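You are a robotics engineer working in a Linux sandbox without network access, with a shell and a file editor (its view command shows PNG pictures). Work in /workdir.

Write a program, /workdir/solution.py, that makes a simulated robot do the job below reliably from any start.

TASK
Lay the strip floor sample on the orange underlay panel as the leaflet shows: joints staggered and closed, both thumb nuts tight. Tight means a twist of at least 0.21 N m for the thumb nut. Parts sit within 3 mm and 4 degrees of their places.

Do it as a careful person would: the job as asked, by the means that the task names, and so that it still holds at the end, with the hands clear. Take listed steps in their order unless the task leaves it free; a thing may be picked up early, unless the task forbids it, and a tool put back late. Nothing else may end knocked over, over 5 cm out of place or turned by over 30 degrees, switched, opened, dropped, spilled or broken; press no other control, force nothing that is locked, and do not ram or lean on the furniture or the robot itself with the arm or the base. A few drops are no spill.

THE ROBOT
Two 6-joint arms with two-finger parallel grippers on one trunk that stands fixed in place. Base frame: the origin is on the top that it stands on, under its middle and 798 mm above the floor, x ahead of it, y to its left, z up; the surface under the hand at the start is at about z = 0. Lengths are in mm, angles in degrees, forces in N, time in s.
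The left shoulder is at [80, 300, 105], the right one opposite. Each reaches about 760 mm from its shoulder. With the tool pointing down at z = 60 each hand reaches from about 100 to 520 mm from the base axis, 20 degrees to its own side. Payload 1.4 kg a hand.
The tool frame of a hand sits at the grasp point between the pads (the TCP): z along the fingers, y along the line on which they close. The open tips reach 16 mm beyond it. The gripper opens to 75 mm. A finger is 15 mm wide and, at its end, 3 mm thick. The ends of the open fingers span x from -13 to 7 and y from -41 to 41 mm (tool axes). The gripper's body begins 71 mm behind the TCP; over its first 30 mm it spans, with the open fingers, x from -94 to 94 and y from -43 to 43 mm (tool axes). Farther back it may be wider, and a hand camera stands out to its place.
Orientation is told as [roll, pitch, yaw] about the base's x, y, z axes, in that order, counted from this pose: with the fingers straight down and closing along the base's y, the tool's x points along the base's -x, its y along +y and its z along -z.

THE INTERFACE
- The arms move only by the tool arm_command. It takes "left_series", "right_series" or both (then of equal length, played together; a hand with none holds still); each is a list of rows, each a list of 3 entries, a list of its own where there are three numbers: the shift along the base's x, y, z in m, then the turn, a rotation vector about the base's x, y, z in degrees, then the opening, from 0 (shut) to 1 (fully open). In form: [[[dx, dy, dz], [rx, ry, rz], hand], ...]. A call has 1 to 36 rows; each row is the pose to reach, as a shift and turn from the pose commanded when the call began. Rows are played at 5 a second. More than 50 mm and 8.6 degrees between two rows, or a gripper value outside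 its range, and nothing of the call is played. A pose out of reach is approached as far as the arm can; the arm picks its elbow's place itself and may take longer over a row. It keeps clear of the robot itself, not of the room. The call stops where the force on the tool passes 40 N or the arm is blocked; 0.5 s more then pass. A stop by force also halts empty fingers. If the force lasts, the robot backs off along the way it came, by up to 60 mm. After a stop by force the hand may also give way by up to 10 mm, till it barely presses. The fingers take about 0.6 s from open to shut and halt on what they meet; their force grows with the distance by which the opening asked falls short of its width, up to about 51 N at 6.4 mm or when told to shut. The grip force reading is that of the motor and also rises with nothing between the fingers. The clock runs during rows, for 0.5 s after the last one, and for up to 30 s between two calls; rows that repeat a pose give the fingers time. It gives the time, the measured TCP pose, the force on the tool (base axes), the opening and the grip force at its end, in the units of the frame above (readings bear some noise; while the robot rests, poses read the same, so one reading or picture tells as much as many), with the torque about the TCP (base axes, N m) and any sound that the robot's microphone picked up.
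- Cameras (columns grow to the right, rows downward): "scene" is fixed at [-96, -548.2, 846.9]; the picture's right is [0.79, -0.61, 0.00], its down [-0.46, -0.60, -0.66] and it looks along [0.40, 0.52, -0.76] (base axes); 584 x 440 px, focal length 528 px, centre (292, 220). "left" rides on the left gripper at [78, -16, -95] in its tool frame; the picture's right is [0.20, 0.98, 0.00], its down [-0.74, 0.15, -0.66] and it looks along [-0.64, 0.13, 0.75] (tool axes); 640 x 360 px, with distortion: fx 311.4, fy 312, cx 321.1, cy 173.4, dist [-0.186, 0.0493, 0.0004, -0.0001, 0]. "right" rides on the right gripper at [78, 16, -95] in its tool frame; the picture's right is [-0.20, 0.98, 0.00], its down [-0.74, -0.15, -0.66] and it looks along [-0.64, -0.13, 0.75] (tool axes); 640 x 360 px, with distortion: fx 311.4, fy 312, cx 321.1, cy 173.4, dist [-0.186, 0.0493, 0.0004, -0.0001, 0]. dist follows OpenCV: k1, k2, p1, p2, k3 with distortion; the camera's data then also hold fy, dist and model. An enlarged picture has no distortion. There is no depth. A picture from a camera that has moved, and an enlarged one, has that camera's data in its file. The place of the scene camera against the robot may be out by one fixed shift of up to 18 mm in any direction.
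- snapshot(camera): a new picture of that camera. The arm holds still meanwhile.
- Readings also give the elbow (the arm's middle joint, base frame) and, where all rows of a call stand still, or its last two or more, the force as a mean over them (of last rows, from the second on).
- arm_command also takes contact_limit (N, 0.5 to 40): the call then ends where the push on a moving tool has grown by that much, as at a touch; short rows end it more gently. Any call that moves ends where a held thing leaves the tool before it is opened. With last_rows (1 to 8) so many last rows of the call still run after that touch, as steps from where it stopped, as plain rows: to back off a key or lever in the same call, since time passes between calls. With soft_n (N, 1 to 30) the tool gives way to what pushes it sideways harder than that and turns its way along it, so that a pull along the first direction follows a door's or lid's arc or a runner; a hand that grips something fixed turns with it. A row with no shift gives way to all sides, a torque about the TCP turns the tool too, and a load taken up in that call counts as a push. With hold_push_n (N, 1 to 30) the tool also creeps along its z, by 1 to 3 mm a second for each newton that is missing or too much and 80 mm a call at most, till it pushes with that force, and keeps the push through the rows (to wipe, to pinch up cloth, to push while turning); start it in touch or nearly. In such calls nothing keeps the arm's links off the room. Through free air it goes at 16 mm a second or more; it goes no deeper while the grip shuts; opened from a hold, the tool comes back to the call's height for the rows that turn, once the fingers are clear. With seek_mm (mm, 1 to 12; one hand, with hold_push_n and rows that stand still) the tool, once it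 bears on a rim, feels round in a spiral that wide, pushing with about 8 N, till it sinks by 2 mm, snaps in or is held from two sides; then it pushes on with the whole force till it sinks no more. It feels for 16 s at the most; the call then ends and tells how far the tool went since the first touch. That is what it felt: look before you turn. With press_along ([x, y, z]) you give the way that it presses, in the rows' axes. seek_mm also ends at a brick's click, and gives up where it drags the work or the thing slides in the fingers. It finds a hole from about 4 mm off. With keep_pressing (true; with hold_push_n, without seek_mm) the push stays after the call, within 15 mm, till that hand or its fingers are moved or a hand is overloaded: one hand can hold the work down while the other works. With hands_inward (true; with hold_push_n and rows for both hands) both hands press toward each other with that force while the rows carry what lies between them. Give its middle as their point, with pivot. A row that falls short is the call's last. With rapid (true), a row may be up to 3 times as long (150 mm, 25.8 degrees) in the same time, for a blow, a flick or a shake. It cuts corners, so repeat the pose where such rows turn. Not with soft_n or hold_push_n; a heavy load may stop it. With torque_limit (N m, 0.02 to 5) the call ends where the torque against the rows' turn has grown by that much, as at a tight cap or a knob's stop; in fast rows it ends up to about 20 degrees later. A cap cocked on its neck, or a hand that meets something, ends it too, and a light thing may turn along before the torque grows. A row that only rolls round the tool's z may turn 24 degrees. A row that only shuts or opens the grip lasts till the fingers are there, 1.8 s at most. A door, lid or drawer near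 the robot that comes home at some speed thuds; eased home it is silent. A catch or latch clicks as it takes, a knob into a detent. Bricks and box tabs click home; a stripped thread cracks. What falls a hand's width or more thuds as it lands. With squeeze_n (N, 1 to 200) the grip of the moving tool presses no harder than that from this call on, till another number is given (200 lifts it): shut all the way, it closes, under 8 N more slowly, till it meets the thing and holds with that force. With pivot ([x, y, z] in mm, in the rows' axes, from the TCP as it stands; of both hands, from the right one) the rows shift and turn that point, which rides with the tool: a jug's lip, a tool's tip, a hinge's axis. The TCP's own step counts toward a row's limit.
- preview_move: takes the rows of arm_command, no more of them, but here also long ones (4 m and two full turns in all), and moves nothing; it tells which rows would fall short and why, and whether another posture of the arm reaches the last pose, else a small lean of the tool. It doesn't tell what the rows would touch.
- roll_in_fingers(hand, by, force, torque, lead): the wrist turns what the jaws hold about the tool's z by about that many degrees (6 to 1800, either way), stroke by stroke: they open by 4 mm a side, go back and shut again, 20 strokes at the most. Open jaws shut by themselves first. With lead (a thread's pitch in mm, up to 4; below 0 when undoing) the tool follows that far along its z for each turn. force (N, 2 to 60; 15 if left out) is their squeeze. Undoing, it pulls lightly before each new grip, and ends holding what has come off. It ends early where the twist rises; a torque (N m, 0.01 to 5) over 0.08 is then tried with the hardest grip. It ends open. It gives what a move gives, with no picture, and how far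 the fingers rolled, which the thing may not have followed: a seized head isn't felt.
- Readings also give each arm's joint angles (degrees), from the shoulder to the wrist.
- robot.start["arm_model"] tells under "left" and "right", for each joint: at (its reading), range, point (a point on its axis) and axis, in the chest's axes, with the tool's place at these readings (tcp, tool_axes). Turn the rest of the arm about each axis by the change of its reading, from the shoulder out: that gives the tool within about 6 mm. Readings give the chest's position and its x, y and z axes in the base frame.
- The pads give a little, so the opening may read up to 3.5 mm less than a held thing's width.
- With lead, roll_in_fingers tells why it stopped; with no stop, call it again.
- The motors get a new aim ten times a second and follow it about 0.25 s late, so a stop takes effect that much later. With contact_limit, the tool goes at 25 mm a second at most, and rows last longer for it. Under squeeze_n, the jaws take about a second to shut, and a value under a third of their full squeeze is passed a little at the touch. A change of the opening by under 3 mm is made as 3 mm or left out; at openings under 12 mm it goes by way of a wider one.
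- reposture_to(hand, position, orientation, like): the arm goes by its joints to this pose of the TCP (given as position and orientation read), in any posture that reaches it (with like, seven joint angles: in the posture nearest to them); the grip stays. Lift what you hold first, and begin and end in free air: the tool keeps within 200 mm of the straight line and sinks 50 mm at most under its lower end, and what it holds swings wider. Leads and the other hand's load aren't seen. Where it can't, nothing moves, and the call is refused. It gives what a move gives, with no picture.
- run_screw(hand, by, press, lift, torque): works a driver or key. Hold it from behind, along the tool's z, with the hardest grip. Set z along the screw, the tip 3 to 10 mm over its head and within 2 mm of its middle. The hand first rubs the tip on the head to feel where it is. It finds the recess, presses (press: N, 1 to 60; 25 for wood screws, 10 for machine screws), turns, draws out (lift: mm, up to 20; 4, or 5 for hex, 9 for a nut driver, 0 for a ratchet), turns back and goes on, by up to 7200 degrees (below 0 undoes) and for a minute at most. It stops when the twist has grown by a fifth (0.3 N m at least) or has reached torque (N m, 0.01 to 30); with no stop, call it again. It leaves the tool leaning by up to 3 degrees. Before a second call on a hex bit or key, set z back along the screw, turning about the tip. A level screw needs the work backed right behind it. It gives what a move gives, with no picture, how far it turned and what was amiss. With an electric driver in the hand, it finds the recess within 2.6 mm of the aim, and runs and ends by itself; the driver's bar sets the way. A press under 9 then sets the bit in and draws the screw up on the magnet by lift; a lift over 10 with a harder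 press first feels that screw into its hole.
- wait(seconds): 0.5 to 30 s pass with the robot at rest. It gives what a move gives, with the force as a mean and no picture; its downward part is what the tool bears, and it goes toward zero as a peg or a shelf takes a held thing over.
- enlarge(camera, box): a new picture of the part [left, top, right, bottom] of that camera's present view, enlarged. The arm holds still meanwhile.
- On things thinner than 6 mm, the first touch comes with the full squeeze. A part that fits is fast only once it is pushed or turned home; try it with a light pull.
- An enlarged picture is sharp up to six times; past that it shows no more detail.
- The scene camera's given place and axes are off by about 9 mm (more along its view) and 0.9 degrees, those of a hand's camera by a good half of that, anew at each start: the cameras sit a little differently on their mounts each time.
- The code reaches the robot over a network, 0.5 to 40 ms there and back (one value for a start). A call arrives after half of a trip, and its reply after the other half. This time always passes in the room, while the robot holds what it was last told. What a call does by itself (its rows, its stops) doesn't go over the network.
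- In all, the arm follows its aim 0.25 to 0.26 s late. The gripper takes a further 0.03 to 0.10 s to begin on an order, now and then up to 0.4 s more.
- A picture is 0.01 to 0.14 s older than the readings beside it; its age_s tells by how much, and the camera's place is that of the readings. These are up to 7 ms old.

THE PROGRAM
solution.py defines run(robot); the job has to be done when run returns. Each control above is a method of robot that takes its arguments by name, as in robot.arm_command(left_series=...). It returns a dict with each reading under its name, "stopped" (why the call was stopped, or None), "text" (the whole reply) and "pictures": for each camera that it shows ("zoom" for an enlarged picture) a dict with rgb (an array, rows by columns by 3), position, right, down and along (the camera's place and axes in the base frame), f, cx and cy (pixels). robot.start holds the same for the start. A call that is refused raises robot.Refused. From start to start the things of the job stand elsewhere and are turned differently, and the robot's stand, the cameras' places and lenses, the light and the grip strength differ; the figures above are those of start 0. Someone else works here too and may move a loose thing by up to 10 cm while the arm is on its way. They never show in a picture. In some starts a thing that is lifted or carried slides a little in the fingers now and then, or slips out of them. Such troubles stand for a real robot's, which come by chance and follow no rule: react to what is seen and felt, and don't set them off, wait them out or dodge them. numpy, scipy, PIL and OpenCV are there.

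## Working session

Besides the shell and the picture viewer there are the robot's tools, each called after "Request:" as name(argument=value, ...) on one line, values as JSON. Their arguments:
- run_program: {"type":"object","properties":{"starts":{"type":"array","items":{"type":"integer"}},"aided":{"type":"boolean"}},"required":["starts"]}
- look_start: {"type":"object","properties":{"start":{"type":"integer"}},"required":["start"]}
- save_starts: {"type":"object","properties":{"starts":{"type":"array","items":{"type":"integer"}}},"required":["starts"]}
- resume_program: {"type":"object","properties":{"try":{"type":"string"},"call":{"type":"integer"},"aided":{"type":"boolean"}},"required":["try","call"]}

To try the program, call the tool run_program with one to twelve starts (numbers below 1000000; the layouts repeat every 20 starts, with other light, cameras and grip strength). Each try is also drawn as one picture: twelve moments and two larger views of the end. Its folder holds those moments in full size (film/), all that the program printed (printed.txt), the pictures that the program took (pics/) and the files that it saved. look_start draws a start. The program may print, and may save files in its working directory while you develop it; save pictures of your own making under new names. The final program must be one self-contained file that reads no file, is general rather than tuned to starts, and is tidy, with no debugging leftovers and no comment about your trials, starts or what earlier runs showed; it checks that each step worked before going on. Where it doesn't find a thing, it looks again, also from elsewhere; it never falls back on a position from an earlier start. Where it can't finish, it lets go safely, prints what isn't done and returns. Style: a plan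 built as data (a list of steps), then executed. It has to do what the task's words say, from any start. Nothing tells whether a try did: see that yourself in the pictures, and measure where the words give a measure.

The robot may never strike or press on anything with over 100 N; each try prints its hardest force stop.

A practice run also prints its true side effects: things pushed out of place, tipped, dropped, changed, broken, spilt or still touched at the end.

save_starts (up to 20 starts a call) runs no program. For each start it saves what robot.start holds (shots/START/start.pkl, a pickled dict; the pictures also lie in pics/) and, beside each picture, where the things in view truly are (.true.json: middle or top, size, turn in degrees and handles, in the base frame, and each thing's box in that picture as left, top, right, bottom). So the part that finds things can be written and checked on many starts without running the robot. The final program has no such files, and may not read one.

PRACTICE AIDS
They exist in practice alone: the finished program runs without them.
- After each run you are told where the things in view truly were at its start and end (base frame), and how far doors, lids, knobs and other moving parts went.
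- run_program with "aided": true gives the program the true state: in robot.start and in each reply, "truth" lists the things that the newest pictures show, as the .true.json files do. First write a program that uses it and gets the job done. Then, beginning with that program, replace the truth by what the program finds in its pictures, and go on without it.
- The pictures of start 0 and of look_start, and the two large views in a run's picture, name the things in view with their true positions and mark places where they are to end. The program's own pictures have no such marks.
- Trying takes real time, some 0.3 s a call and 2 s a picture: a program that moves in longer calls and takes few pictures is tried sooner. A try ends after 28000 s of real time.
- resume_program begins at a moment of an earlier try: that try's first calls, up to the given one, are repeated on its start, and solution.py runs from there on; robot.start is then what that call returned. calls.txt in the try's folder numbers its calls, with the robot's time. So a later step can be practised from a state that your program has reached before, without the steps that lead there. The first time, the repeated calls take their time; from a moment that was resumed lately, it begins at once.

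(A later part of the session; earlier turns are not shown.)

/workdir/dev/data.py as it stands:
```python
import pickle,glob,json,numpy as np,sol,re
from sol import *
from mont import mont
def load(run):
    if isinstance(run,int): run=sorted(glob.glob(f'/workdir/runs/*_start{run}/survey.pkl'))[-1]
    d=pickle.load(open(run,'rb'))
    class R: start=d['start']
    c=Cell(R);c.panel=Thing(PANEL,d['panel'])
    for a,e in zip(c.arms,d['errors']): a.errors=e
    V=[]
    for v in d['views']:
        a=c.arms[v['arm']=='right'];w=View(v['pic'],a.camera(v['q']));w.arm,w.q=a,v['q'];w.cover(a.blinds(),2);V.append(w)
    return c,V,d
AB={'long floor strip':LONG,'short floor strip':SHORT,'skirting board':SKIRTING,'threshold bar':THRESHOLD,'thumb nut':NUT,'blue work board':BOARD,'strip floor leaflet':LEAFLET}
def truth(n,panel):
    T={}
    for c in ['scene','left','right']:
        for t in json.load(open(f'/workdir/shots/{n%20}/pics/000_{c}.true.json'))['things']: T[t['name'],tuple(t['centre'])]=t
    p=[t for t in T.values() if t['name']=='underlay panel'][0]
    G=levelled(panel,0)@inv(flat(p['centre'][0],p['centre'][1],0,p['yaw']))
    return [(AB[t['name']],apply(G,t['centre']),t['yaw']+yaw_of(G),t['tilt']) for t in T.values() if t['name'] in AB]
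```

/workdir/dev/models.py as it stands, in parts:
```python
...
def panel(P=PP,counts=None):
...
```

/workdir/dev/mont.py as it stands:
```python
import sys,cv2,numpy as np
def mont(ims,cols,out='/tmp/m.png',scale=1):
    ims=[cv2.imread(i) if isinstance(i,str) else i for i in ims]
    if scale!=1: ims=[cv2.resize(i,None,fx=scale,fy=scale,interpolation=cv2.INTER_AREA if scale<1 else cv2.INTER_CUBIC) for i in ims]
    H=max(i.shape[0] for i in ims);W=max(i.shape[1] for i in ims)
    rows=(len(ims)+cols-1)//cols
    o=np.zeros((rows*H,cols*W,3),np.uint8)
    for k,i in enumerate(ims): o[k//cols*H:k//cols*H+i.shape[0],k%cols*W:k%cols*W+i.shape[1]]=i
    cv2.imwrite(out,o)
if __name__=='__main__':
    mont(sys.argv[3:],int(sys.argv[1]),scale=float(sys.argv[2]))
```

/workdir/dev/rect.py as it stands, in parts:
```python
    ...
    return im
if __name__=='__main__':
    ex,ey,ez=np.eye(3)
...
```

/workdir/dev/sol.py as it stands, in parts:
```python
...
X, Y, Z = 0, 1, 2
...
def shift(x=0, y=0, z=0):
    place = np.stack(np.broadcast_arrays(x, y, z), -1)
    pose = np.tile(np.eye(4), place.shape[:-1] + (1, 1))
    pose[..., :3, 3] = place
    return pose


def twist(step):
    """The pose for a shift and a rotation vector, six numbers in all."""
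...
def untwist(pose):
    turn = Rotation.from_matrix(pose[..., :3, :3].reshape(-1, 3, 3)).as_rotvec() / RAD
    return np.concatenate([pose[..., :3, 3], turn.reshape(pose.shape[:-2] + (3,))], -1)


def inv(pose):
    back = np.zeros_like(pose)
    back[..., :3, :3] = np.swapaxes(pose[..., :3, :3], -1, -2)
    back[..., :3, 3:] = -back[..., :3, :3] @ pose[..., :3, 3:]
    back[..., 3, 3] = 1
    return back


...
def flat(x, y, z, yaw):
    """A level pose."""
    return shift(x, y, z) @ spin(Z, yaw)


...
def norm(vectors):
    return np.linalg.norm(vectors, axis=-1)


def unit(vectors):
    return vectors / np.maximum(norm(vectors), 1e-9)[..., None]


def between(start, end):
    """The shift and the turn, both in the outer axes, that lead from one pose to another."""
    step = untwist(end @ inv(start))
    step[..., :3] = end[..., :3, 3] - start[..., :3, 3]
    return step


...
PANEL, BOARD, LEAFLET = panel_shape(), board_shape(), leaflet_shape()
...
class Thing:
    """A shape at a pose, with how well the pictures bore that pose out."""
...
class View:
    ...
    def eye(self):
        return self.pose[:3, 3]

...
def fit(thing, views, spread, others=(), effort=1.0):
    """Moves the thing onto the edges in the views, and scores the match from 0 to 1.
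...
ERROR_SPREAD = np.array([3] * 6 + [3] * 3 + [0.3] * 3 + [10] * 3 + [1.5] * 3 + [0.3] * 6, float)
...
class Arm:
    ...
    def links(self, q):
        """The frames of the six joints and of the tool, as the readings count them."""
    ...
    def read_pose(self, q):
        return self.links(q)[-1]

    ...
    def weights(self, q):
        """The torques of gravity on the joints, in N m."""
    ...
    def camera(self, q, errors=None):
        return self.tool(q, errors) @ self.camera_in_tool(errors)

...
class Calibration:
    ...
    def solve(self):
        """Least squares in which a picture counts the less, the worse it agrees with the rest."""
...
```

Request:
run_program(starts=[101,102,104,105,106,107,108,109,110,111,114,115])

```text
start 101: the program ran to its end; ended at 85 s after 54 calls; force stops 0; side effects: none; picture: runs/010_start101/film.png
truly, at the start (base frame, mm): underlay panel middle [341.0, -100.0, 36.0], turned -90.0 degrees; long floor strip middle [265.0, 141.0, 18.0], turned -114.0 degrees; short floor strip middle [185.0, -324.0, 18.0], turned 37.0 degrees; short floor strip middle [412.0, -490.0, 16.0], turned -178.0 degrees; long floor strip middle [142.0, 116.0, 16.0], turned -96.0 degrees; long floor strip middle [388.0, 136.0, 18.0], turned -90.0 degrees; short floor strip middle [232.0, -443.0, 18.0], turned 61.0 degrees; short floor strip middle [536.0, -388.0, 17.0], turned 142.0 degrees; long floor strip middle [471.0, 136.0, 18.0], turned -89.0 degrees; skirting board middle [327.0, 249.0, 34.0], turned 0.0 degrees; threshold bar middle [315.0, -493.0, 17.0], turned 91.0 degrees; thumb nut middle [545.0, 211.0, 8.0], turned 148.0 degrees; thumb nut middle [383.0, -431.0, 16.0], turned -172.0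 degrees; blue work board middle [342.0, -100.0, 5.0], turned -90.0 degrees; strip floor leaflet middle [682.0, -105.0, 133.0], turned -88.0 degrees; spirit level middle [630.0, -665.0, 26.0], turned 0.0 degrees
truly, at the end (base frame, mm): underlay panel middle [341.0, -100.0, 36.0], turned -90.0 degrees; long floor strip middle [265.0, 141.0, 18.0], turned -114.0 degrees; short floor strip middle [185.0, -324.0, 18.0], turned 37.0 degrees; short floor strip middle [412.0, -490.0, 16.0], turned -178.0 degrees; long floor strip middle [142.0, 116.0, 16.0], turned -96.0 degrees; long floor strip middle [388.0, 136.0, 18.0], turned -90.0 degrees; short floor strip middle [232.0, -443.0, 18.0], turned 61.0 degrees; short floor strip middle [536.0, -388.0, 17.0], turned 142.0 degrees; long floor strip middle [471.0, 136.0, 18.0], turned -89.0 degrees; skirting board middle [327.0, 249.0, 34.0], turned 0.0 degrees; threshold bar middle [315.0, -493.0, 17.0], turned 91.0 degrees; thumb nut middle [545.0, 211.0, 8.0], turned 148.0 degrees; thumb nut middle [383.0, -431.0, 16.0], turned -172.0 degrees
panel [ 342.12 -101.56    9.  ] -90.01546772571109 clock 85.1 cpu 6.6

start 102: the program ran to its end; ended at 86 s after 54 calls; force stops 0; side effects: none; picture: runs/010_start102/film.png
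truly, at the start (base frame, mm): underlay panel middle [385.0, -168.0, 36.0], turned -90.0 degrees; long floor strip middle [244.0, 66.0, 18.0], turned 133.0 degrees; short floor strip middle [342.0, -385.0, 18.0], turned -118.0 degrees; short floor strip middle [191.0, -245.0, 17.0], turned -111.0 degrees; long floor strip middle [351.0, 68.0, 18.0], turned -91.0 degrees; long floor strip middle [433.0, 68.0, 18.0], turned -90.0 degrees; short floor strip middle [431.0, -379.0, 18.0], turned -89.0 degrees; short floor strip middle [513.0, -379.0, 18.0], turned -90.0 degrees; long floor strip middle [515.0, 67.0, 18.0], turned -89.0 degrees; skirting board middle [372.0, 181.0, 34.0], turned 0.0 degrees; threshold bar middle [384.0, -523.0, 18.0], turned -18.0 degrees; thumb nut middle [482.0, 247.0, 7.0], turned 125.0 degrees; thumb nut middle [555.0, -545.0, 16.0], turned -85.0 degrees; blue work board middle [385.0, -168.0, 5.0], turned -90.0 degrees; strip floor leaflet middle [730.0, -183.0, 133.0], turned -84.0 degrees
truly, at the end (base frame, mm): underlay panel middle [385.0, -168.0, 36.0], turned -90.0 degrees; long floor strip middle [244.0, 66.0, 18.0], turned 133.0 degrees; short floor strip middle [342.0, -385.0, 18.0], turned -118.0 degrees; short floor strip middle [191.0, -245.0, 17.0], turned -111.0 degrees; long floor strip middle [351.0, 68.0, 18.0], turned -91.0 degrees; long floor strip middle [433.0, 68.0, 18.0], turned -90.0 degrees; short floor strip middle [431.0, -379.0, 18.0], turned -89.0 degrees; short floor strip middle [513.0, -379.0, 18.0], turned -90.0 degrees; long floor strip middle [515.0, 67.0, 18.0], turned -89.0 degrees; skirting board middle [372.0, 181.0, 34.0], turned 0.0 degrees; threshold bar middle [384.0, -523.0, 18.0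], turned -18.0 degrees; thumb nut middle [482.0, 247.0, 7.0], turned 125.0 degrees; thumb nut middle [555.0, -545.0, 16.0], turned -85.0 degrees
panel [ 398.87 -155.19    9.  ] -87.78031224368836 clock 86.2 cpu 6.1

start 104: the program ran to its end; ended at 86 s after 54 calls; force stops 0; side effects: none; picture: runs/010_start104/film.png
truly, at the start (base frame, mm): underlay panel middle [406.0, -2.0, 36.0], turned 180.0 degrees; long floor strip middle [191.0, 239.0, 16.0], turned -78.0 degrees; short floor strip middle [202.0, -278.0, 18.0], turned -86.0 degrees; short floor strip middle [328.0, -203.0, 18.0], turned -45.0 degrees; long floor strip middle [357.0, 236.0, 18.0], turned -91.0 degrees; long floor strip middle [438.0, 236.0, 18.0], turned -90.0 degrees; short floor strip middle [221.0, -126.0, 18.0], turned -106.0 degrees; short floor strip middle [562.0, -370.0, 18.0], turned 48.0 degrees; long floor strip middle [563.0, 336.0, 18.0], turned 107.0 degrees; skirting board middle [327.0, 403.0, 32.0], turned 25.0 degrees; threshold bar middle [347.0, -394.0, 17.0], turned 128.0 degrees; thumb nut middle [480.0, 395.0, 7.0], turned 31.0 degrees; thumb nut middle [470.0, -388.0, 11.0], turned 8.0 degrees; blue work board middle [392.0, 0.0, 5.0], turned -90.0 degrees; spirit level middle [680.0, -565.0, 26.0], turned 0.0 degrees; strip floor leaflet middle [732.0, -47.0, 133.0], turned -94.0 degrees
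truly, at the end (base frame, mm): underlay panel middle [406.0, -2.0, 36.0], turned 180.0 degrees; long floor strip middle [191.0, 239.0, 16.0], turned -78.0 degrees; short floor strip middle [202.0, -278.0, 18.0], turned -86.0 degrees; short floor strip middle [328.0, -203.0, 18.0], turned -45.0 degrees; long floor strip middle [357.0, 236.0, 18.0], turned -91.0 degrees; long floor strip middle [438.0, 236.0, 18.0], turned -90.0 degrees; short floor strip middle [221.0, -126.0, 18.0], turned -106.0 degrees; short floor strip middle [562.0, -370.0, 18.0], turned 48.0 degrees; long floor strip middle [563.0, 336.0, 18.0], turned 107.0 degrees; skirting board middle [327.0, 403.0, 32.0], turned 25.0 degrees; threshold bar middle [347.0, -394.0, 17.0], turned 128.0 degrees; thumb nut middle [480.0, 395.0, 7.0], turned 31.0 degrees; thumb nut middle [470.0, -388.0, 11.0], turned 8.0 degrees
panel [408.69   1.39   9.  ] -179.76974470266896 clock 85.8 cpu 5.9

start 105: the program ran to its end; ended at 86 s after 54 calls; force stops 0; side effects: none; picture: runs/010_start105/film.png
truly, at the start (base frame, mm): underlay panel middle [330.0, -132.0, 36.0], turned -89.0 degrees; long floor strip middle [161.0, 72.0, 18.0], turned 156.0 degrees; short floor strip middle [179.0, -340.0, 18.0], turned 118.0 degrees; short floor strip middle [299.0, -343.0, 18.0], turned -88.0 degrees; long floor strip middle [292.0, 104.0, 18.0], turned -90.0 degrees; long floor strip middle [374.0, 105.0, 18.0], turned -89.0 degrees; short floor strip middle [381.0, -342.0, 18.0], turned -88.0 degrees; short floor strip middle [462.0, -341.0, 18.0], turned -89.0 degrees; long floor strip middle [521.0, 214.0, 17.0], turned -4.0 degrees; skirting board middle [310.0, 217.0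, 34.0], turned 1.0 degrees; threshold bar middle [342.0, -526.0, 17.0], turned -71.0 degrees; thumb nut middle [524.0, 152.0, 12.0], turned 2.0 degrees; thumb nut middle [496.0, -500.0, 16.0], turned 95.0 degrees; blue work board middle [331.0, -132.0, 5.0], turned -89.0 degrees; strip floor leaflet middle [674.0, -157.0, 133.0], turned -84.0 degrees
truly, at the end (base frame, mm): underlay panel middle [330.0, -132.0, 36.0], turned -89.0 degrees; long floor strip middle [161.0, 72.0, 18.0], turned 156.0 degrees; short floor strip middle [179.0, -340.0, 18.0], turned 118.0 degrees; short floor strip middle [299.0, -343.0, 18.0], turned -88.0 degrees; long floor strip middle [292.0, 104.0, 18.0], turned -90.0 degrees; long floor strip middle [374.0, 105.0, 18.0], turned -89.0 degrees; short floor strip middle [381.0, -342.0, 18.0], turned -88.0 degrees; short floor strip middle [462.0, -341.0, 18.0], turned -89.0 degrees; long floor strip middle [521.0, 214.0, 17.0], turned -4.0 degrees; skirting board middle [310.0, 217.0, 34.0], turned 1.0 degrees; threshold bar middle [342.0, -526.0, 17.0], turned -71.0 degrees; thumb nut middle [524.0, 152.0, 12.0], turned 2.0 degrees; thumb nut middle [496.0, -500.0, 16.0], turned 95.0 degrees
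panel [ 332.7  -130.46    9.  ] -88.34597980086643 clock 86.0 cpu 6.1

start 106: the program ran to its end; ended at 88 s after 54 calls; force stops 0; side effects: none; picture: runs/010_start106/film.png
truly, at the start (base frame, mm): underlay panel middle [392.0, -102.0, 36.0], turned -90.0 degrees; long floor strip middle [213.0, 147.0, 18.0], turned -86.0 degrees; short floor strip middle [228.0, -322.0, 18.0], turned -125.0 degrees; short floor strip middle [406.0, -313.0, 18.0], turned 140.0 degrees; long floor strip middle [356.0, 134.0, 18.0], turned -91.0 degrees; long floor strip middle [438.0, 134.0, 18.0], turned -90.0 degrees; short floor strip middle [196.0, -170.0, 17.0], turned 155.0 degrees; short floor strip middle [451.0, -489.0, 16.0], turned -5.0 degrees; long floor strip middle [530.0, 156.0, 18.0], turned 95.0 degrees; skirting board middle [316.0, 300.0, 31.0], turned 19.0 degrees; threshold bar middle [379.0, -418.0, 18.0], turned 0.0 degrees; thumb nut middle [568.0, 278.0, 16.0], turned -107.0 degrees; thumb nut middle [572.0, -426.0, 16.0], turned 50.0 degrees; blue work board middle [392.0, -102.0, 5.0], turned -90.0 degrees; strip floor leaflet middle [742.0, -132.0, 133.0], turned -87.0 degrees
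truly, at the end (base frame, mm): underlay panel middle [392.0, -102.0, 36.0], turned -90.0 degrees; long floor strip middle [213.0, 147.0, 18.0], turned -86.0 degrees; short floor strip middle [228.0, -322.0, 18.0], turned -125.0 degrees; short floor strip middle [406.0, -313.0, 18.0], turned 140.0 degrees; long floor strip middle [356.0, 134.0, 18.0], turned -91.0 degrees; long floor strip middle [438.0, 134.0, 18.0], turned -90.0 degrees; short floor strip middle [196.0, -170.0, 17.0], turned 155.0 degrees; short floor strip middle [451.0, -489.0, 16.0], turned -5.0 degrees; long floor strip middle [530.0, 156.0, 18.0], turned 95.0 degrees; skirting board middle [316.0, 300.0, 31.0], turned 19.0 degrees; threshold bar middle [379.0, -418.0, 18.0], turned 0.0 degrees; thumb nut middle [568.0, 278.0, 16.0], turned -107.0 degrees; thumb nut middle [572.0, -426.0, 16.0], turned 50.0 degrees
panel [ 390.15 -101.18    9.  ] -89.81619418804978 clock 88.4 cpu 5.8

start 107: the program ran to its end; ended at 93 s after 54 calls; force stops 0; side effects: none; picture: runs/010_start107/film.png
truly, at the start (base frame, mm): underlay panel middle [391.0, -50.0, 36.0], turned -90.0 degrees; long floor strip middle [195.0, 203.0, 17.0], turned 37.0 degrees; short floor strip middle [193.0, -241.0, 16.0], turned -101.0 degrees; short floor strip middle [297.0, -250.0, 18.0], turned -125.0 degrees; long floor strip middle [332.0, 196.0, 18.0], turned 99.0 degrees; long floor strip middle [438.0, 186.0, 18.0], turned -90.0 degrees; short floor strip middle [309.0, -385.0, 18.0], turned -150.0 degrees; short floor strip middle [461.0, -272.0, 18.0], turned -96.0 degrees; long floor strip middle [521.0, 186.0, 18.0], turned -89.0 degrees; skirting board middle [377.0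, 299.0, 34.0], turned 0.0 degrees; threshold bar middle [562.0, -441.0, 16.0], turned 171.0 degrees; thumb nut middle [404.0, 349.0, 7.0], turned -151.0 degrees; thumb nut middle [387.0, -252.0, 16.0], turned -97.0 degrees; blue work board middle [392.0, -50.0, 5.0], turned -90.0 degrees; strip floor leaflet middle [722.0, -26.0, 133.0], turned -84.0 degrees; spirit level middle [680.0, -615.0, 26.0], turned 0.0 degrees
truly, at the end (base frame, mm): underlay panel middle [391.0, -50.0, 36.0], turned -90.0 degrees; long floor strip middle [195.0, 203.0, 17.0], turned 37.0 degrees; short floor strip middle [193.0, -241.0, 16.0], turned -101.0 degrees; short floor strip middle [297.0, -250.0, 18.0], turned -125.0 degrees; long floor strip middle [332.0, 196.0, 18.0], turned 99.0 degrees; long floor strip middle [438.0, 186.0, 18.0], turned -90.0 degrees; short floor strip middle [309.0, -385.0, 18.0], turned -150.0 degrees; short floor strip middle [461.0, -272.0, 18.0], turned -96.0 degrees; long floor strip middle [521.0, 186.0, 18.0], turned -89.0 degrees; skirting board middle [377.0, 299.0, 34.0], turned 0.0 degrees; threshold bar middle [562.0, -441.0, 16.0], turned 171.0 degrees; thumb nut middle [387.0, -252.0, 16.0], turned -97.0 degrees
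panel [392.65 -46.7    9.  ] -89.03980611999322 clock 92.5 cpu 6.5

start 108: the program ran to its end; ended at 88 s after 54 calls; force stops 0; side effects: none; picture: runs/010_start108/film.png
truly, at the start (base frame, mm): underlay panel middle [391.0, -150.0, 36.0], turned -90.0 degrees; long floor strip middle [208.0, 133.0, 18.0], turned 92.0 degrees; short floor strip middle [195.0, -264.0, 16.0], turned 91.0 degrees; short floor strip middle [357.0, -361.0, 18.0], turned -89.0 degrees; long floor strip middle [195.0, -86.0, 17.0], turned -114.0 degrees; long floor strip middle [373.0, 37.0, 18.0], turned -2.0 degrees; short floor strip middle [439.0, -361.0, 18.0], turned -89.0 degrees; short floor strip middle [521.0, -361.0, 18.0], turned -90.0 degrees; long floor strip middle [521.0, 86.0, 18.0], turned -89.0 degrees; skirting board middle [380.0, 244.0, 33.0], turned -153.0 degrees; threshold bar middle [414.0, -548.0, 17.0], turned -81.0 degrees; thumb nut middle [556.0, -144.0, 16.0], turned -3.0 degrees; blue work board middle [392.0, -150.0, 5.0], turned -90.0 degrees; strip floor leaflet middle [732.0, -131.0, 133.0], turned -85.0 degrees
truly, at the end (base frame, mm): underlay panel middle [391.0, -150.0, 36.0], turned -90.0 degrees; long floor strip middle [208.0, 133.0, 18.0], turned 92.0 degrees; short floor strip middle [195.0, -264.0, 16.0], turned 91.0 degrees; short floor strip middle [357.0, -361.0, 18.0], turned -89.0 degrees; long floor strip middle [195.0, -86.0, 17.0], turned -114.0 degrees; long floor strip middle [373.0, 37.0, 18.0], turned -2.0 degrees; short floor strip middle [439.0, -361.0, 18.0], turned -89.0 degrees; short floor strip middle [521.0, -361.0, 18.0], turned -90.0 degrees; long floor strip middle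 [521.0, 86.0, 18.0], turned -89.0 degrees; skirting board middle [380.0, 244.0, 33.0], turned -153.0 degrees; threshold bar middle [414.0, -548.0, 17.0], turned -81.0 degrees; thumb nut middle [574.0, 219.0, 16.0], turned 24.0 degrees; thumb nut middle [556.0, -144.0, 16.0], turned -3.0 degrees
panel [ 391.63 -154.17    9.  ] -90.31481235420706 clock 88.0 cpu 6.4

start 109: the program ran to its end; ended at 88 s after 54 calls; force stops 0; side effects: none; picture: runs/010_start109/film.png
truly, at the start (base frame, mm): underlay panel middle [384.0, -68.0, 36.0], turned -89.0 degrees; long floor strip middle [224.0, 245.0, 18.0], turned 120.0 degrees; short floor strip middle [256.0, -314.0, 18.0], turned 92.0 degrees; short floor strip middle [201.0, -127.0, 18.0], turned 67.0 degrees; long floor strip middle [343.0, 167.0, 18.0], turned -90.0 degrees; long floor strip middle [425.0, 169.0, 18.0], turned -89.0 degrees; short floor strip middle [462.0, -312.0, 18.0], turned -3.0 degrees; short floor strip middle [574.0, -390.0, 18.0], turned 67.0 degrees; long floor strip middle [507.0, 171.0, 18.0], turned -87.0 degrees; skirting board middle [414.0, 342.0, 11.0], turned -177.0 degrees; threshold bar middle [347.0, -409.0, 18.0], turned -179.0 degrees; thumb nut middle [577.0, 184.0, 9.0], turned -165.0 degrees; thumb nut middle [366.0, -317.0, 16.0], turned -42.0 degrees; blue work board middle [384.0, -68.0, 5.0], turned -89.0 degrees; strip floor leaflet middle [738.0, -30.0, 133.0], turned -86.0 degrees; spirit level middle [680.0, -615.0, 26.0], turned 0.0 degrees
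truly, at the end (base frame, mm): underlay panel middle [384.0, -68.0, 36.0], turned -89.0 degrees; long floor strip middle [224.0, 245.0, 18.0], turned 120.0 degrees; short floor strip middle [256.0, -314.0, 18.0], turned 92.0 degrees; short floor strip middle [201.0, -127.0, 18.0], turned 67.0 degrees; long floor strip middle [343.0, 167.0, 18.0], turned -90.0 degrees; long floor strip middle [425.0, 169.0, 18.0], turned -89.0 degrees; short floor strip middle [462.0, -312.0, 18.0], turned -3.0 degrees; short floor strip middle [574.0, -390.0, 18.0], turned 67.0 degrees; long floor strip middle [507.0, 171.0, 18.0], turned -87.0 degrees; skirting board middle [414.0, 342.0, 11.0], turned -177.0 degrees; threshold bar middle [347.0, -409.0, 18.0], turned -179.0 degrees; thumb nut middle [577.0, 184.0, 9.0], turned -165.0 degrees; thumb nut middle [366.0, -317.0, 16.0], turned -42.0 degrees
panel [381.98 -63.6    9.  ] -88.0921236739425 clock 87.7 cpu 6.4

start 110: the program ran to its end; ended at 88 s after 54 calls; force stops 0; side effects: none; picture: runs/010_start110/film.png
truly, at the start (base frame, mm): underlay panel middle [358.0, 15.0, 36.0], turned -90.0 degrees; long floor strip middle [204.0, 253.0, 18.0], turned 83.0 degrees; short floor strip middle [206.0, -180.0, 18.0], turned 45.0 degrees; short floor strip middle [322.0, -196.0, 18.0], turned -89.0 degrees; long floor strip middle [324.0, 251.0, 18.0], turned -91.0 degrees; long floor strip middle [406.0, 251.0, 18.0], turned -90.0 degrees; short floor strip middle [404.0, -196.0, 18.0], turned -89.0 degrees; short floor strip middle [510.0, -287.0, 18.0], turned -96.0 degrees; long floor strip middle [488.0, 250.0, 18.0], turned -89.0 degrees; skirting board middle [458.0, 383.0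, 34.0], turned -8.0 degrees; threshold bar middle [342.0, -301.0, 18.0], turned 0.0 degrees; thumb nut middle [674.0, 279.0, 7.0], turned -105.0 degrees; thumb nut middle [397.0, -393.0, 7.0], turned 88.0 degrees; blue work board middle [358.0, 15.0, 5.0], turned -90.0 degrees; spirit level middle [680.0, -565.0, 26.0], turned 0.0 degrees; strip floor leaflet middle [687.0, 2.0, 133.0], turned -88.0 degrees
truly, at the end (base frame, mm): underlay panel middle [358.0, 15.0, 36.0], turned -90.0 degrees; long floor strip middle [204.0, 253.0, 18.0], turned 83.0 degrees; short floor strip middle [206.0, -180.0, 18.0], turned 45.0 degrees; short floor strip middle [322.0, -196.0, 18.0], turned -89.0 degrees; long floor strip middle [324.0, 251.0, 18.0], turned -91.0 degrees; long floor strip middle [406.0, 251.0, 18.0], turned -90.0 degrees; short floor strip middle [404.0, -196.0, 18.0], turned -89.0 degrees; short floor strip middle [510.0, -287.0, 18.0], turned -96.0 degrees; long floor strip middle [488.0, 250.0, 18.0], turned -89.0 degrees; skirting board middle [458.0, 383.0, 34.0], turned -8.0 degrees; threshold bar middle [342.0, -301.0, 18.0], turned 0.0 degrees; thumb nut middle [674.0, 279.0, 7.0], turned -105.0 degrees; thumb nut middle [397.0, -393.0, 7.0], turned 88.0 degrees
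panel [353.09  10.68   9.  ] -90.80247193430993 clock 88.5 cpu 5.8

start 111: the program ran to its end; ended at 86 s after 54 calls; force stops 0; side effects: none; picture: runs/010_start111/film.png
truly, at the start (base frame, mm): underlay panel middle [380.0, 85.0, 36.0], turned -89.0 degrees; long floor strip middle [258.0, 318.0, 18.0], turned -89.0 degrees; short floor strip middle [314.0, -111.0, 18.0], turned 177.0 degrees; short floor strip middle [189.0, -139.0, 17.0], turned -112.0 degrees; long floor strip middle [340.0, 320.0, 18.0], turned -90.0 degrees; long floor strip middle [191.0, 133.0, 18.0], turned -80.0 degrees; short floor strip middle [432.0, -125.0, 18.0], turned -88.0 degrees; short floor strip middle [521.0, -138.0, 18.0], turned -176.0 degrees; long floor strip middle [449.0, 319.0, 18.0], turned -93.0 degrees; skirting board middle [363.0, 495.0, 25.0], turned -5.0 degrees; threshold bar middle [492.0, -288.0, 18.0], turned -5.0 degrees; thumb nut middle [528.0, 478.0, 9.0], turned -52.0 degrees; thumb nut middle [502.0, -218.0, 16.0], turned -73.0 degrees; blue work board middle [381.0, 85.0, 5.0], turned -89.0 degrees; spirit level middle [680.0, -465.0, 26.0], turned 0.0 degrees; strip floor leaflet middle [716.0, 124.0, 133.0], turned -94.0 degrees
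truly, at the end (base frame, mm): underlay panel middle [380.0, 85.0, 36.0], turned -89.0 degrees; long floor strip middle [258.0, 318.0, 18.0], turned -89.0 degrees; short floor strip middle [314.0, -111.0, 18.0], turned 177.0 degrees; short floor strip middle [189.0, -139.0, 17.0], turned -112.0 degrees; long floor strip middle [340.0, 320.0, 18.0], turned -90.0 degrees; long floor strip middle [191.0, 133.0, 18.0], turned -80.0 degrees; short floor strip middle [432.0, -125.0, 18.0], turned -88.0 degrees; short floor strip middle [521.0, -138.0, 18.0], turned -176.0 degrees; long floor strip middle [449.0, 319.0, 18.0], turned -93.0 degrees; skirting board middle [363.0, 495.0, 25.0], turned -5.0 degrees; threshold bar middle [492.0, -288.0, 18.0], turned -5.0 degrees; thumb nut middle [528.0, 478.0, 9.0], turned -52.0 degrees; thumb nut middle [502.0, -218.0, 16.0], turned -73.0 degrees
panel [375.26  78.83   9.  ] -89.63829886500407 clock 86.3 cpu 5.5

start 114: the program ran to its end; ended at 88 s after 54 calls; force stops 0; side effects: none; picture: runs/010_start114/film.png
truly, at the start (base frame, mm): underlay panel middle [391.0, -50.0, 36.0], turned -90.0 degrees; long floor strip middle [274.0, 186.0, 18.0], turned -91.0 degrees; short floor strip middle [196.0, -199.0, 17.0], turned 132.0 degrees; short floor strip middle [357.0, -261.0, 18.0], turned -89.0 degrees; long floor strip middle [357.0, 186.0, 18.0], turned -91.0 degrees; long floor strip middle [438.0, 186.0, 18.0], turned -90.0 degrees; short floor strip middle [439.0, -261.0, 18.0], turned -89.0 degrees; short floor strip middle [520.0, -261.0, 18.0], turned -90.0 degrees; long floor strip middle [521.0, 186.0, 18.0], turned -89.0 degrees; skirting board middle [329.0, 376.0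, 11.0], turned -6.0 degrees; threshold bar middle [377.0, -366.0, 18.0], turned 0.0 degrees; thumb nut middle [591.0, 193.0, 9.0], turned -13.0 degrees; thumb nut middle [532.0, -441.0, 9.0], turned 129.0 degrees; blue work board middle [392.0, -50.0, 5.0], turned -90.0 degrees; strip floor leaflet middle [732.0, -77.0, 133.0], turned -93.0 degrees; spirit level middle [680.0, -615.0, 26.0], turned 0.0 degrees
truly, at the end (base frame, mm): underlay panel middle [391.0, -50.0, 36.0], turned -90.0 degrees; long floor strip middle [274.0, 186.0, 18.0], turned -91.0 degrees; short floor strip middle [196.0, -199.0, 17.0], turned 132.0 degrees; short floor strip middle [357.0, -261.0, 18.0], turned -89.0 degrees; long floor strip middle [357.0, 186.0, 18.0], turned -91.0 degrees; long floor strip middle [438.0, 186.0, 18.0], turned -90.0 degrees; short floor strip middle [439.0, -261.0, 18.0], turned -89.0 degrees; short floor strip middle [520.0, -261.0, 18.0], turned -90.0 degrees; long floor strip middle [521.0, 186.0, 18.0], turned -89.0 degrees; skirting board middle [329.0, 376.0, 11.0], turned -6.0 degrees; threshold bar middle [377.0, -366.0, 18.0], turned 0.0 degrees; thumb nut middle [591.0, 193.0, 9.0], turned -13.0 degrees; thumb nut middle [532.0, -441.0, 9.0], turned 129.0 degrees
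panel [393.   -49.41   9.  ] -89.99179520981747 clock 88.1 cpu 6.9

start 115: the program ran to its end; ended at 90 s after 54 calls; force stops 0; side effects: none; picture: runs/010_start115/film.png
truly, at the start (base frame, mm): underlay panel middle [391.0, 0.0, 36.0], turned -90.0 degrees; long floor strip middle [299.0, 285.0, 18.0], turned -173.0 degrees; short floor strip middle [255.0, -219.0, 18.0], turned -119.0 degrees; short floor strip middle [357.0, -211.0, 18.0], turned -89.0 degrees; long floor strip middle [195.0, 69.0, 17.0], turned -75.0 degrees; long floor strip middle [438.0, 236.0, 18.0], turned -90.0 degrees; short floor strip middle [494.0, -196.0, 18.0], turned 36.0 degrees; short floor strip middle [593.0, -312.0, 16.0], turned -83.0 degrees; long floor strip middle [562.0, 274.0, 18.0], turned -160.0 degrees; skirting board middle [377.0, 349.0, 34.0], turned 0.0 degrees; threshold bar middle [283.0, -339.0, 18.0], turned 4.0 degrees; thumb nut middle [379.0, 163.0, 16.0], turned -159.0 degrees; thumb nut middle [481.0, -387.0, 12.0], turned -82.0 degrees; blue work board middle [392.0, 0.0, 5.0], turned -90.0 degrees; spirit level middle [680.0, -565.0, 26.0], turned 0.0 degrees; strip floor leaflet middle [732.0, -21.0, 133.0], turned -88.0 degrees
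truly, at the end (base frame, mm): underlay panel middle [391.0, 0.0, 36.0], turned -90.0 degrees; long floor strip middle [299.0, 285.0, 18.0], turned -173.0 degrees; short floor strip middle [255.0, -219.0, 18.0], turned -119.0 degrees; short floor strip middle [357.0, -211.0, 18.0], turned -89.0 degrees; long floor strip middle [195.0, 69.0, 17.0], turned -75.0 degrees; long floor strip middle [438.0, 236.0, 18.0], turned -90.0 degrees; short floor strip middle [494.0, -196.0, 18.0], turned 36.0 degrees; short floor strip middle [593.0, -312.0, 16.0], turned -83.0 degrees; long floor strip middle [562.0, 274.0, 18.0], turned -160.0 degrees; skirting board middle [377.0, 349.0, 34.0], turned 0.0 degrees; threshold bar middle [283.0, -339.0, 18.0], turned 4.0 degrees; thumb nut middle [379.0, 163.0, 16.0], turned -159.0 degrees; thumb nut middle [481.0, -387.0, 12.0], turned -82.0 degrees
panel [398.04   7.05   9.  ] -88.1740566443812 clock 89.8 cpu 6.7
```

```bash
free -m
```

```text
               total        used        free      shared  buff/cache   available
Mem:            3984         359        3108          13         742        3625
Swap:              0           0           0
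```

```bash
cd /workdir/dev; export OMP_NUM_THREADS=1 OPENBLAS_NUM_THREADS=1; cat > c1.py <<'E'
from data import *
out=[]
for n in range(100,116):
    c,V,d=load(n)
    M=[m for m in d['mot']]
    rec=[]
    for v in V:
        p=fit(Thing(PANEL,c.panel.pose),[v],(3,3,4,.8,.8,.5))
        if p.seen>110 and p.score>.55:
            fit(p,[v],(1,1,2,.4,.4,.3))
            m=[m for m in M if m['arm']==v.arm.name and np.allclose(m['q'],v.q)][0]
            rec.append(dict(k=c.arms.index(v.arm),q=v.q,Z=inv(v.pose)@p.pose,H=p.information,score=p.score,seen=p.seen,rows=m['rows']))
    out.append((n,rec,d['panel'],d['errors'],M))
pickle.dump(out,open('/tmp/c1.pkl','wb'))
E
python3 c1.py; python3 - <<'E'
from data import *
D=pickle.load(open('/tmp/c1.pkl','rb'))
E=np.array([e for d in D for e in d[3]]);print('mean',E.mean(0),'\nsd',E.std(0))
c,V,d=load(100)
# friction
R=[]
for n,rec,P,err,M in D:
    for m in M:
        r=m['rows']
        if len(r)>6 and np.allclose(r[-1],r[-3]):
            a=c.arms[m['arm']=='right']
            R.append(np.r_[m['q']-r[-1],r[-1]-r[-5],a.weights(m['q']),m['force'],r[-1]-r[0]])
R=np.array(R)
for j in range(6):
    e,v,t=R[:,j],R[:,6+j],R[:,12+j];k=(abs(v)>.5)&(v*R[:,21+j]>0)
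    A=np.c_[np.ones(len(e)),np.sign(v),t,v,np.sign(v)*abs(t)][k];x=np.linalg.lstsq(A,e[k],rcond=None)[0]
    print(j,np.round(x,3),'sd',e[k].std().round(3),'->',(e[k]-A@x).std().round(3),k.sum())
print(R[:,18:21].mean(0),R[:,18:21].std(0))
E
```

```text
mean [ 0.35  0.6  -0.38 -0.08 -0.13 -0.99 -0.27  0.77 -1.33 -0.08 -0.01 -0.01  0.01  0.01 -1.6   0.02 -1.    0.09  0.    0.03  0.05  0.2   0.31  0.03] 
sd [0.92 0.52 0.77 2.26 1.52 2.09 2.71 2.84 5.22 0.3  0.24 0.2  2.05 2.39 2.22 0.22 0.32 0.23 0.   0.02 0.05 0.09 0.11 0.09]
0 [-0.01 -0.11  0.    0.01  0.  ] sd 0.221 -> 0.207 260
1 [ 0.05 -0.02 -0.01 -0.   -0.02] sd 0.316 -> 0.272 242
2 [-0.8   0.29  0.16 -0.01 -0.08] sd 0.485 -> 0.441 262
3 [ 0.08 -0.09 -0.05 -0.03  0.18] sd 0.391 -> 0.369 221
4 [-0.01 -0.16  0.06 -0.    0.01] sd 0.263 -> 0.176 263
5 [-0.04 -0.08  0.1  -0.    0.11] sd 0.331 -> 0.312 244
[-0.01  0.08 -0.02] [0.81 0.74 0.78]
```

```bash
cd /workdir/dev; export OMP_NUM_THREADS=1 OPENBLAS_NUM_THREADS=1; python3 - <<'E'
from data import *
import matplotlib
E
python3 - <<'E'
from data import *
D=pickle.load(open('/tmp/c1.pkl','rb'))
c,V,d=load(100)
for n,rec,P,err,M in D[:2]:
  for h in ['left','right'][:1]:
    for m in M:
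        r=m['rows']
        if m['arm']==h and len(r)>3 and np.allclose(r[-1],r[-3]):
            print(n,h,'err',np.round(m['q']-r[-1],2),'v',np.round(r[-3]-r[-4],1),np.round(sol.between(c.arms[0].read_pose(r[-1]),c.arms[0].read_pose(m['q']))[:3],1))
E
```

```text
100 left err [ 0.15 -0.11  0.27 -0.19 -0.17 -0.07] v [-3.1  0.5 -0.5  0.9  2.1  4.7] [-0.3  0.6 -1. ]
100 left err [ 0.29 -0.17 -0.01 -0.21 -0.46  0.72] v [-7.2 -3.1  1.6  0.2 -0.3  0.5] [ 0.2 -0.   0.1]
100 left err [-0.27  0.   -0.16  0.26  0.23  0.26] v [ 1.   0.9 -1.4  0.  -1.7 -7.2] [-1.6 -0.2 -0.1]
100 left err [-0.04  0.12 -0.07 -0.1   0.33 -0.07] v [ 8.7 -1.7  2.6 -1.3 -6.3 -1.6] [ 1.3  0.4 -0.5]
100 left err [ 0.1   0.11 -0.06  0.11 -0.05 -0.15] v [ 7.6 -1.1  3.8 -1.4 -1.5  0.6] [ 0.3  0.7 -0.3]
100 left err [-0.04 -0.36  0.11 -0.24  0.14 -0.39] v [ 5.  -1.4  5.6  1.2 -2.2 -0.2] [-0.3 -0.2  0.4]
100 left err [ 0.43 -0.19 -0.08  0.67  0.21  0.31] v [-5.1  3.8  0.4 -1.3 -2.4  5. ] [-1.4  1.6  0.9]
100 left err [-0.07 -0.57  0.33  0.42 -0.06  0.08] v [-6.2  3.7 -6.7  0.8  2.   0.4] [-3.2  0.2  2.5]
100 left err [-0.29  0.15 -0.34 -0.39  0.43 -0.62] v [ 7.1 -9.1 10.5  0.4 -1.3  9.1] [ 1.6  0.2 -0.3]
100 left err [-0.19  0.03 -0.    0.21 -0.   -0.04] v [-9.4 -1.1 -0.3 -5.4  7.1 -7.5] [-1.3 -0.2 -0.8]
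100 left err [ 0.07 -0.04  0.01  0.15 -0.35 -0.09] v [-0.5  0.7 -0.2  0.2  2.3  6.7] [-0.1  0.2 -0.9]
100 left err [-0.13 -0.31  0.42 -0.06  0.37 -0.56] v [ 5.1  4.3 -5.8  5.1 -5.8  1.8] [-1.5  0.8  0.6]
101 left err [ 0.02 -0.29  0.28 -0.11  0.11 -0.3 ] v [-3.1  0.5 -0.5  0.9  2.1  4.7] [-1.3  0.5  0.5]
101 left err [ 0.03 -0.46  1.36 -0.74  0.06  0.14] v [-1.1  0.  -1.1  0.1 -2.1 -8.2] [ 0.5 -0.  -3. ]
101 left err [-0.29  0.19 -0.23  0.06  0.61 -0.06] v [ 8.7 -1.7  2.6 -1.3 -6.3 -1.6] [ 1.  -0.4 -0.8]
101 left err [-0.15 -0.01  0.05 -0.05  0.15 -0.29] v [ 7.6 -1.1  3.8 -1.4 -1.5  0.6] [ 0.4 -0.3 -0.3]
101 left err [-0.09  0.23 -0.12 -0.05  0.12  0.04] v [ 5.  -1.4  5.6  1.2 -2.2 -0.2] [ 0.5  0.5 -0.5]
101 left err [ 0.55  0.14  0.14  0.24 -0.23  0.37] v [-6.5 -1.5  1.  -3.4  0.1  0.2] [-0.2  1.9 -1.1]
101 left err [ 0.08  0.14 -0.04  0.29 -0.12  0.15] v [-6.4  0.9  0.9 -1.4 -0.   1.6] [-0.2  0.4 -0.4]
101 left err [ 0.18 -0.53  0.78 -0.25 -0.27  0.27] v [ -3.5   6.4 -10.8  -0.4   5.5  -0.8] [-0.3  2.2  0. ]
101 left err [-0.18 -0.26  0.72 -1.25  0.06 -0.95] v [ 3.3 -1.6  3.9  5.4 -6.2 12.6] [-0.  -1.5 -1.9]
101 left err [ 0.07 -0.04 -0.07  0.05 -0.13 -0.23] v [-1.8  0.9 -1.5  0.1  4.5  4.7] [-0.1  0.2  0.3]
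101 left err [-0.14  0.17  0.06 -0.01 -0.37  0.05] v [ 1.8 -2.7  1.4 -0.2  6.   0.3] [-0.8 -1.6 -2.1]
101 left err [-0.35  0.19 -0.13  0.29  0.52 -0.23] v [ 3.6 -3.4  4.8 -5.3 -6.2  7.8] [-0.7 -0.6 -1. ]Traceback (most recent call last):
  File "<stdin>", line 2, in <module>
ModuleNotFoundError: No module named 'matplotlib'
```

```bash
cd /workdir/dev; export OMP_NUM_THREADS=1 OPENBLAS_NUM_THREADS=1; cat > c2.py <<'E'
from data import *
D=pickle.load(open('/tmp/c1.pkl','rb'))
c,V,d=load(100)
def study(mean,sd,extra=None,infl=6,unm=(.5,.5,.4,.07,.07,.05),show=True):
    LOO=[];XS=[];ll=0;RES=[]
    for n,rec,P,err,M in D:
        ne=len(sd)
        def f(x):
            o=[]
            for k in(0,1):
                rs=[r for r in rec if r['k']==k];q=np.array([r['q'] for r in rs]);Zs=np.array([r['Z'] for r in rs])
                e=x[:,None,k*ne:(k+1)*ne];a=c.arms[k]
                if extra: C,Zs=extra(a,q,e,Zs,rs)
                else: C=a.camera(q,e)
                Pp=(P@flat(x[:,-3],x[:,-2],0,x[:,-1]))[:,None]
                o.append(untwist(inv(Pp)@C@Zs))
            return np.concatenate(o,1)
        rs=[r for k in(0,1) for r in rec if r['k']==k]
        N=np.array([infl*np.linalg.inv(r['H'])+np.diag(np.array(unm)**2) for r in rs]);W=np.swapaxes(np.linalg.cholesky(np.linalg.inv(N)),1,2)
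        m0=np.r_[mean,mean,0,0,0];S=np.r_[sd,sd,200,200,100];x=m0.copy();x[:24]=err[0];x[ne:ne+24]=err[1]
        for it in range(3):
            F=f(x+np.r_[[0*x],np.eye(len(x))*.01]);r0=F[0];J=np.moveaxis(F[1:]-r0,0,-1)*100
            wr=(W@r0[...,None])[...,0];t=1/np.sqrt(1+(wr**2).sum(1)/25);wJ=(W@J)*t[:,None,None];wr*=t[:,None]
            A=wJ.reshape(-1,len(x));Hh=A.T@A+np.diag(S**-2.);Cv=np.linalg.inv(Hh);x=x-Cv@(A.T@wr.ravel()+(x-m0)/S**2)
        ll+=(wr**2).sum()+((x-m0)**2/S**2).sum()+np.linalg.slogdet(Hh)[1]+2*np.log(S).sum()+np.linalg.slogdet(N)[1].sum()-12*np.log(t).sum()
        for i,r in enumerate(rs):
            h=wJ[i]@Cv@wJ[i].T;LOO.append(np.linalg.solve(W[i]*t[i],np.linalg.solve(np.eye(6)-h,wr[i])));RES.append(r0[i])
        XS+=[x[:ne],x[ne:2*ne]]
    LOO=np.array(LOO);XS=np.array(XS)
    print('ll',round(ll),'LOO rms',np.sqrt((LOO**2).mean(0)),'mad',np.median(abs(LOO),0)*1.48,'res mad',np.median(abs(np.array(RES)),0)*1.48)
    if show: print(' mean',XS.mean(0),'\n sd',XS.std(0))
    return XS
if __name__=='__main__':
    study(np.zeros(24),ERROR_SPREAD)
    mean=np.zeros(24);mean[16]=-1;mean[21]=.25;mean[22]=.4
    sd=np.array([1.5,1.5,1.5,3,2,2.5, 3,3,5,.35,.35,.35, 3,3,3,.3,.4,.3, .01,.1,.1,.2,.2,.3])
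    study(mean,sd)
    for infl in(1.5,3,6):
        for u in(.2,.5):
            print(infl,u,end=' ');study(mean,sd,infl=infl,unm=np.array((1,1,.8,.14,.14,.1))*u,show=False)
E
python3 c2.py
```

```text
ll 1875 LOO rms [1.28 1.08 1.28 0.36 0.4  0.17] mad [1.12 0.93 0.81 0.25 0.23 0.16] res mad [0.67 0.58 0.56 0.2  0.18 0.13]
 mean [ 0.34  0.53 -0.34 -0.09 -0.13 -1.   -0.22  0.79 -1.34 -0.08 -0.01 -0.02  0.    0.   -1.59  0.   -0.98  0.09  0.    0.03  0.05  0.19  0.31  0.03] 
 sd [0.91 0.38 0.65 2.28 1.52 2.09 2.72 2.84 5.2  0.3  0.25 0.2  2.   2.37 2.33 0.25 0.36 0.23 0.   0.02 0.06 0.09 0.12 0.09]
ll 1270 LOO rms [1.29 1.06 1.28 0.35 0.41 0.16] mad [1.09 0.9  0.79 0.23 0.24 0.15] res mad [0.67 0.57 0.56 0.2  0.18 0.12]
 mean [ 0.46  0.51 -0.08 -0.22 -0.13 -0.99 -0.23  0.71 -1.15 -0.05 -0.01 -0.03 -0.   -0.   -0.95  0.01 -1.01  0.02  0.    0.03  0.03  0.26  0.45  0.04] 
 sd [1.24 0.36 0.44 2.25 1.52 2.08 2.66 2.8  5.4  0.3  0.25 0.21 1.   2.15 1.91 0.2  0.33 0.05 0.   0.01 0.04 0.07 0.07 0.09]
1.5 0.2 ll 1612 LOO rms [1.26 1.03 1.28 0.35 0.41 0.16] mad [1.09 0.85 0.8  0.24 0.23 0.15] res mad [0.6  0.5  0.54 0.2  0.18 0.12]
1.5 0.5 ll 924 LOO rms [1.27 1.04 1.25 0.35 0.4  0.16] mad [1.05 0.86 0.74 0.22 0.23 0.15] res mad [0.67 0.56 0.51 0.18 0.17 0.11]
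3 0.2 ll 1564 LOO rms [1.28 1.05 1.31 0.36 0.41 0.16] mad [1.14 0.88 0.81 0.24 0.24 0.16] res mad [0.62 0.5  0.59 0.2  0.19 0.12]
3 0.5 ll 1005 LOO rms [1.28 1.05 1.26 0.35 0.41 0.16] mad [1.06 0.89 0.71 0.22 0.23 0.15] res mad [0.67 0.57 0.52 0.18 0.17 0.12]
6 0.2 ll 1647 LOO rms [1.3  1.07 1.34 0.36 0.42 0.17] mad [1.16 0.9  0.89 0.24 0.24 0.16] res mad [0.63 0.53 0.64 0.2  0.19 0.13]
6 0.5 ll 1270 LOO rms [1.29 1.06 1.28 0.35 0.41 0.16] mad [1.09 0.9  0.79 0.23 0.24 0.15] res mad [0.67 0.57 0.56 0.2  0.18 0.12]
```

```bash
cd /workdir/dev; export OMP_NUM_THREADS=1 OPENBLAS_NUM_THREADS=1; cat > c3.py <<'E'
from c2 import *
mean=np.zeros(24);mean[16]=-1;mean[21]=.25;mean[22]=.45
sd=np.array([1.5,.8,.8,3,2,2.5, 3,3,5,.35,.35,.3, 3,3,3,.3,.4,.2, .01,.05,.1,.15,.15,.2])
K=dict(infl=1.5,unm=(.6,.6,.5,.15,.15,.1))
def go(name,s,f):
    print(name);X=study(np.r_[mean,np.zeros(len(s))],np.r_[sd,s],f,show=False,**K);print('  ',X[:,24:].mean(0).round(3).tolist(),X[:,24:].std(0).round(3).tolist())
study(mean,sd,show=False,**K)
def back(a,q,e,Zs,rs):
    v=np.array([np.tanh((r['rows'][-1]-r['rows'][max(-4,-len(r['rows']))])*2) for r in rs]);return a.camera(q+v*e[...,24:30],e[...,:24]),Zs
go('backlash',[.15]*6,back)
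def lag(a,q,e,Zs,rs):
    v=np.array([r['q']-r['rows'][-1] for r in rs]);return a.camera(q+v*e[...,24:30],e[...,:24]),Zs
go('lag',[.5]*6,lag)
def gain(a,q,e,Zs,rs): return a.camera(q+(q-(0,0,90,70,0,0))/100*e[...,24:30],e[...,:24]),Zs
go('gain',[1]*6,gain)
def focal(a,q,e,Zs,rs):
    return a.camera(q,e[...,:24])@shift(z=e[...,24]/100*Zs[:,2,3]),Zs
go('focal',[1],focal)
def bias(a,q,e,Zs,rs):
    C=a.camera(q,e[...,:24]);eye=unit(inv(Zs)[:,:3,3]);dist=norm(inv(Zs)[:,:3,3])/400
    d=np.stack([eye[:,0]*e[...,24],eye[:,1]*e[...,25],dist*e[...,26],eye[:,1]*e[...,27],eye[:,0]*e[...,28],0*eye[:,0]*e[...,28]],-1)
    return C,Zs@twist(d)
go('viewbias',[1,1,2,.4,.4],bias)
def axes(a,q,e,Zs,rs):
    fr=a.links(q+e[...,:6]);C=a.camera(q,e[...,:24])
    for j,k in((2,24),(3,30),(4,36)): C=fr[j]@twist(e[...,k:k+6])@inv(fr[j])@C
    return C,Zs
go('links',[1,1,1,.2,.2,.2]*3,axes)
E
python3 c3.py
```

```text
ll 908 LOO rms [1.28 1.05 1.23 0.35 0.4  0.16] mad [1.05 0.9  0.78 0.21 0.23 0.15] res mad [0.68 0.57 0.48 0.17 0.17 0.12]
backlash
ll 1079 LOO rms [1.22 1.01 1.29 0.35 0.4  0.15] mad [0.99 0.93 0.84 0.22 0.23 0.13] res mad [0.49 0.47 0.46 0.17 0.16 0.1 ]
   [-0.075, 0.001, 0.008, 0.018, 0.004, -0.014] [0.03, 0.035, 0.03, 0.038, 0.026, 0.024]
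lag
ll 1215 LOO rms [1.3  1.15 1.32 0.35 0.4  0.16] mad [1.12 0.97 0.88 0.22 0.25 0.15] res mad [0.57 0.47 0.46 0.18 0.17 0.11]
   [0.134, 0.04, 0.02, 0.017, -0.001, 0.048] [0.223, 0.14, 0.122, 0.114, 0.119, 0.091]
gain
ll 1415 LOO rms [1.33 1.1  1.28 0.35 0.4  0.17] mad [1.08 1.02 0.81 0.23 0.24 0.16] res mad [0.66 0.56 0.46 0.17 0.16 0.1 ]
   [-0.045, 0.19, 0.106, -0.099, -0.124, -0.011] [0.096, 0.194, 0.191, 0.171, 0.179, 0.055]
focal
ll 942 LOO rms [1.28 1.07 1.22 0.34 0.4  0.16] mad [1.04 0.9  0.78 0.2  0.23 0.16] res mad [0.67 0.58 0.49 0.17 0.17 0.12]
   [-0.186] [0.321]
viewbias
ll 965 LOO rms [1.26 1.06 1.22 0.34 0.39 0.16] mad [1.04 0.92 0.79 0.21 0.24 0.15] res mad [0.66 0.55 0.49 0.16 0.16 0.12]
   [0.363, 0.139, 0.117, -0.097, -0.042] [0.319, 0.454, 0.928, 0.189, 0.16]
links
ll 1089 LOO rms [1.28 1.06 1.26 0.35 0.4  0.17] mad [1.07 0.91 0.84 0.22 0.24 0.16] res mad [0.58 0.47 0.43 0.18 0.17 0.11]
   [0.039, 0.019, 0.012, -0.07, -0.001, 0.066, -0.128, 0.019, 0.055, 0.014, -0.001, 0.001, -0.078, 0.086, 0.055, -0.006, 0.045, 0.0] [0.344, 0.275, 0.114, 0.091, 0.021, 0.082, 0.193, 0.275, 0.304, 0.097, 0.012, 0.022, 0.242, 0.349, 0.304, 0.015, 0.05, 0.017]
```

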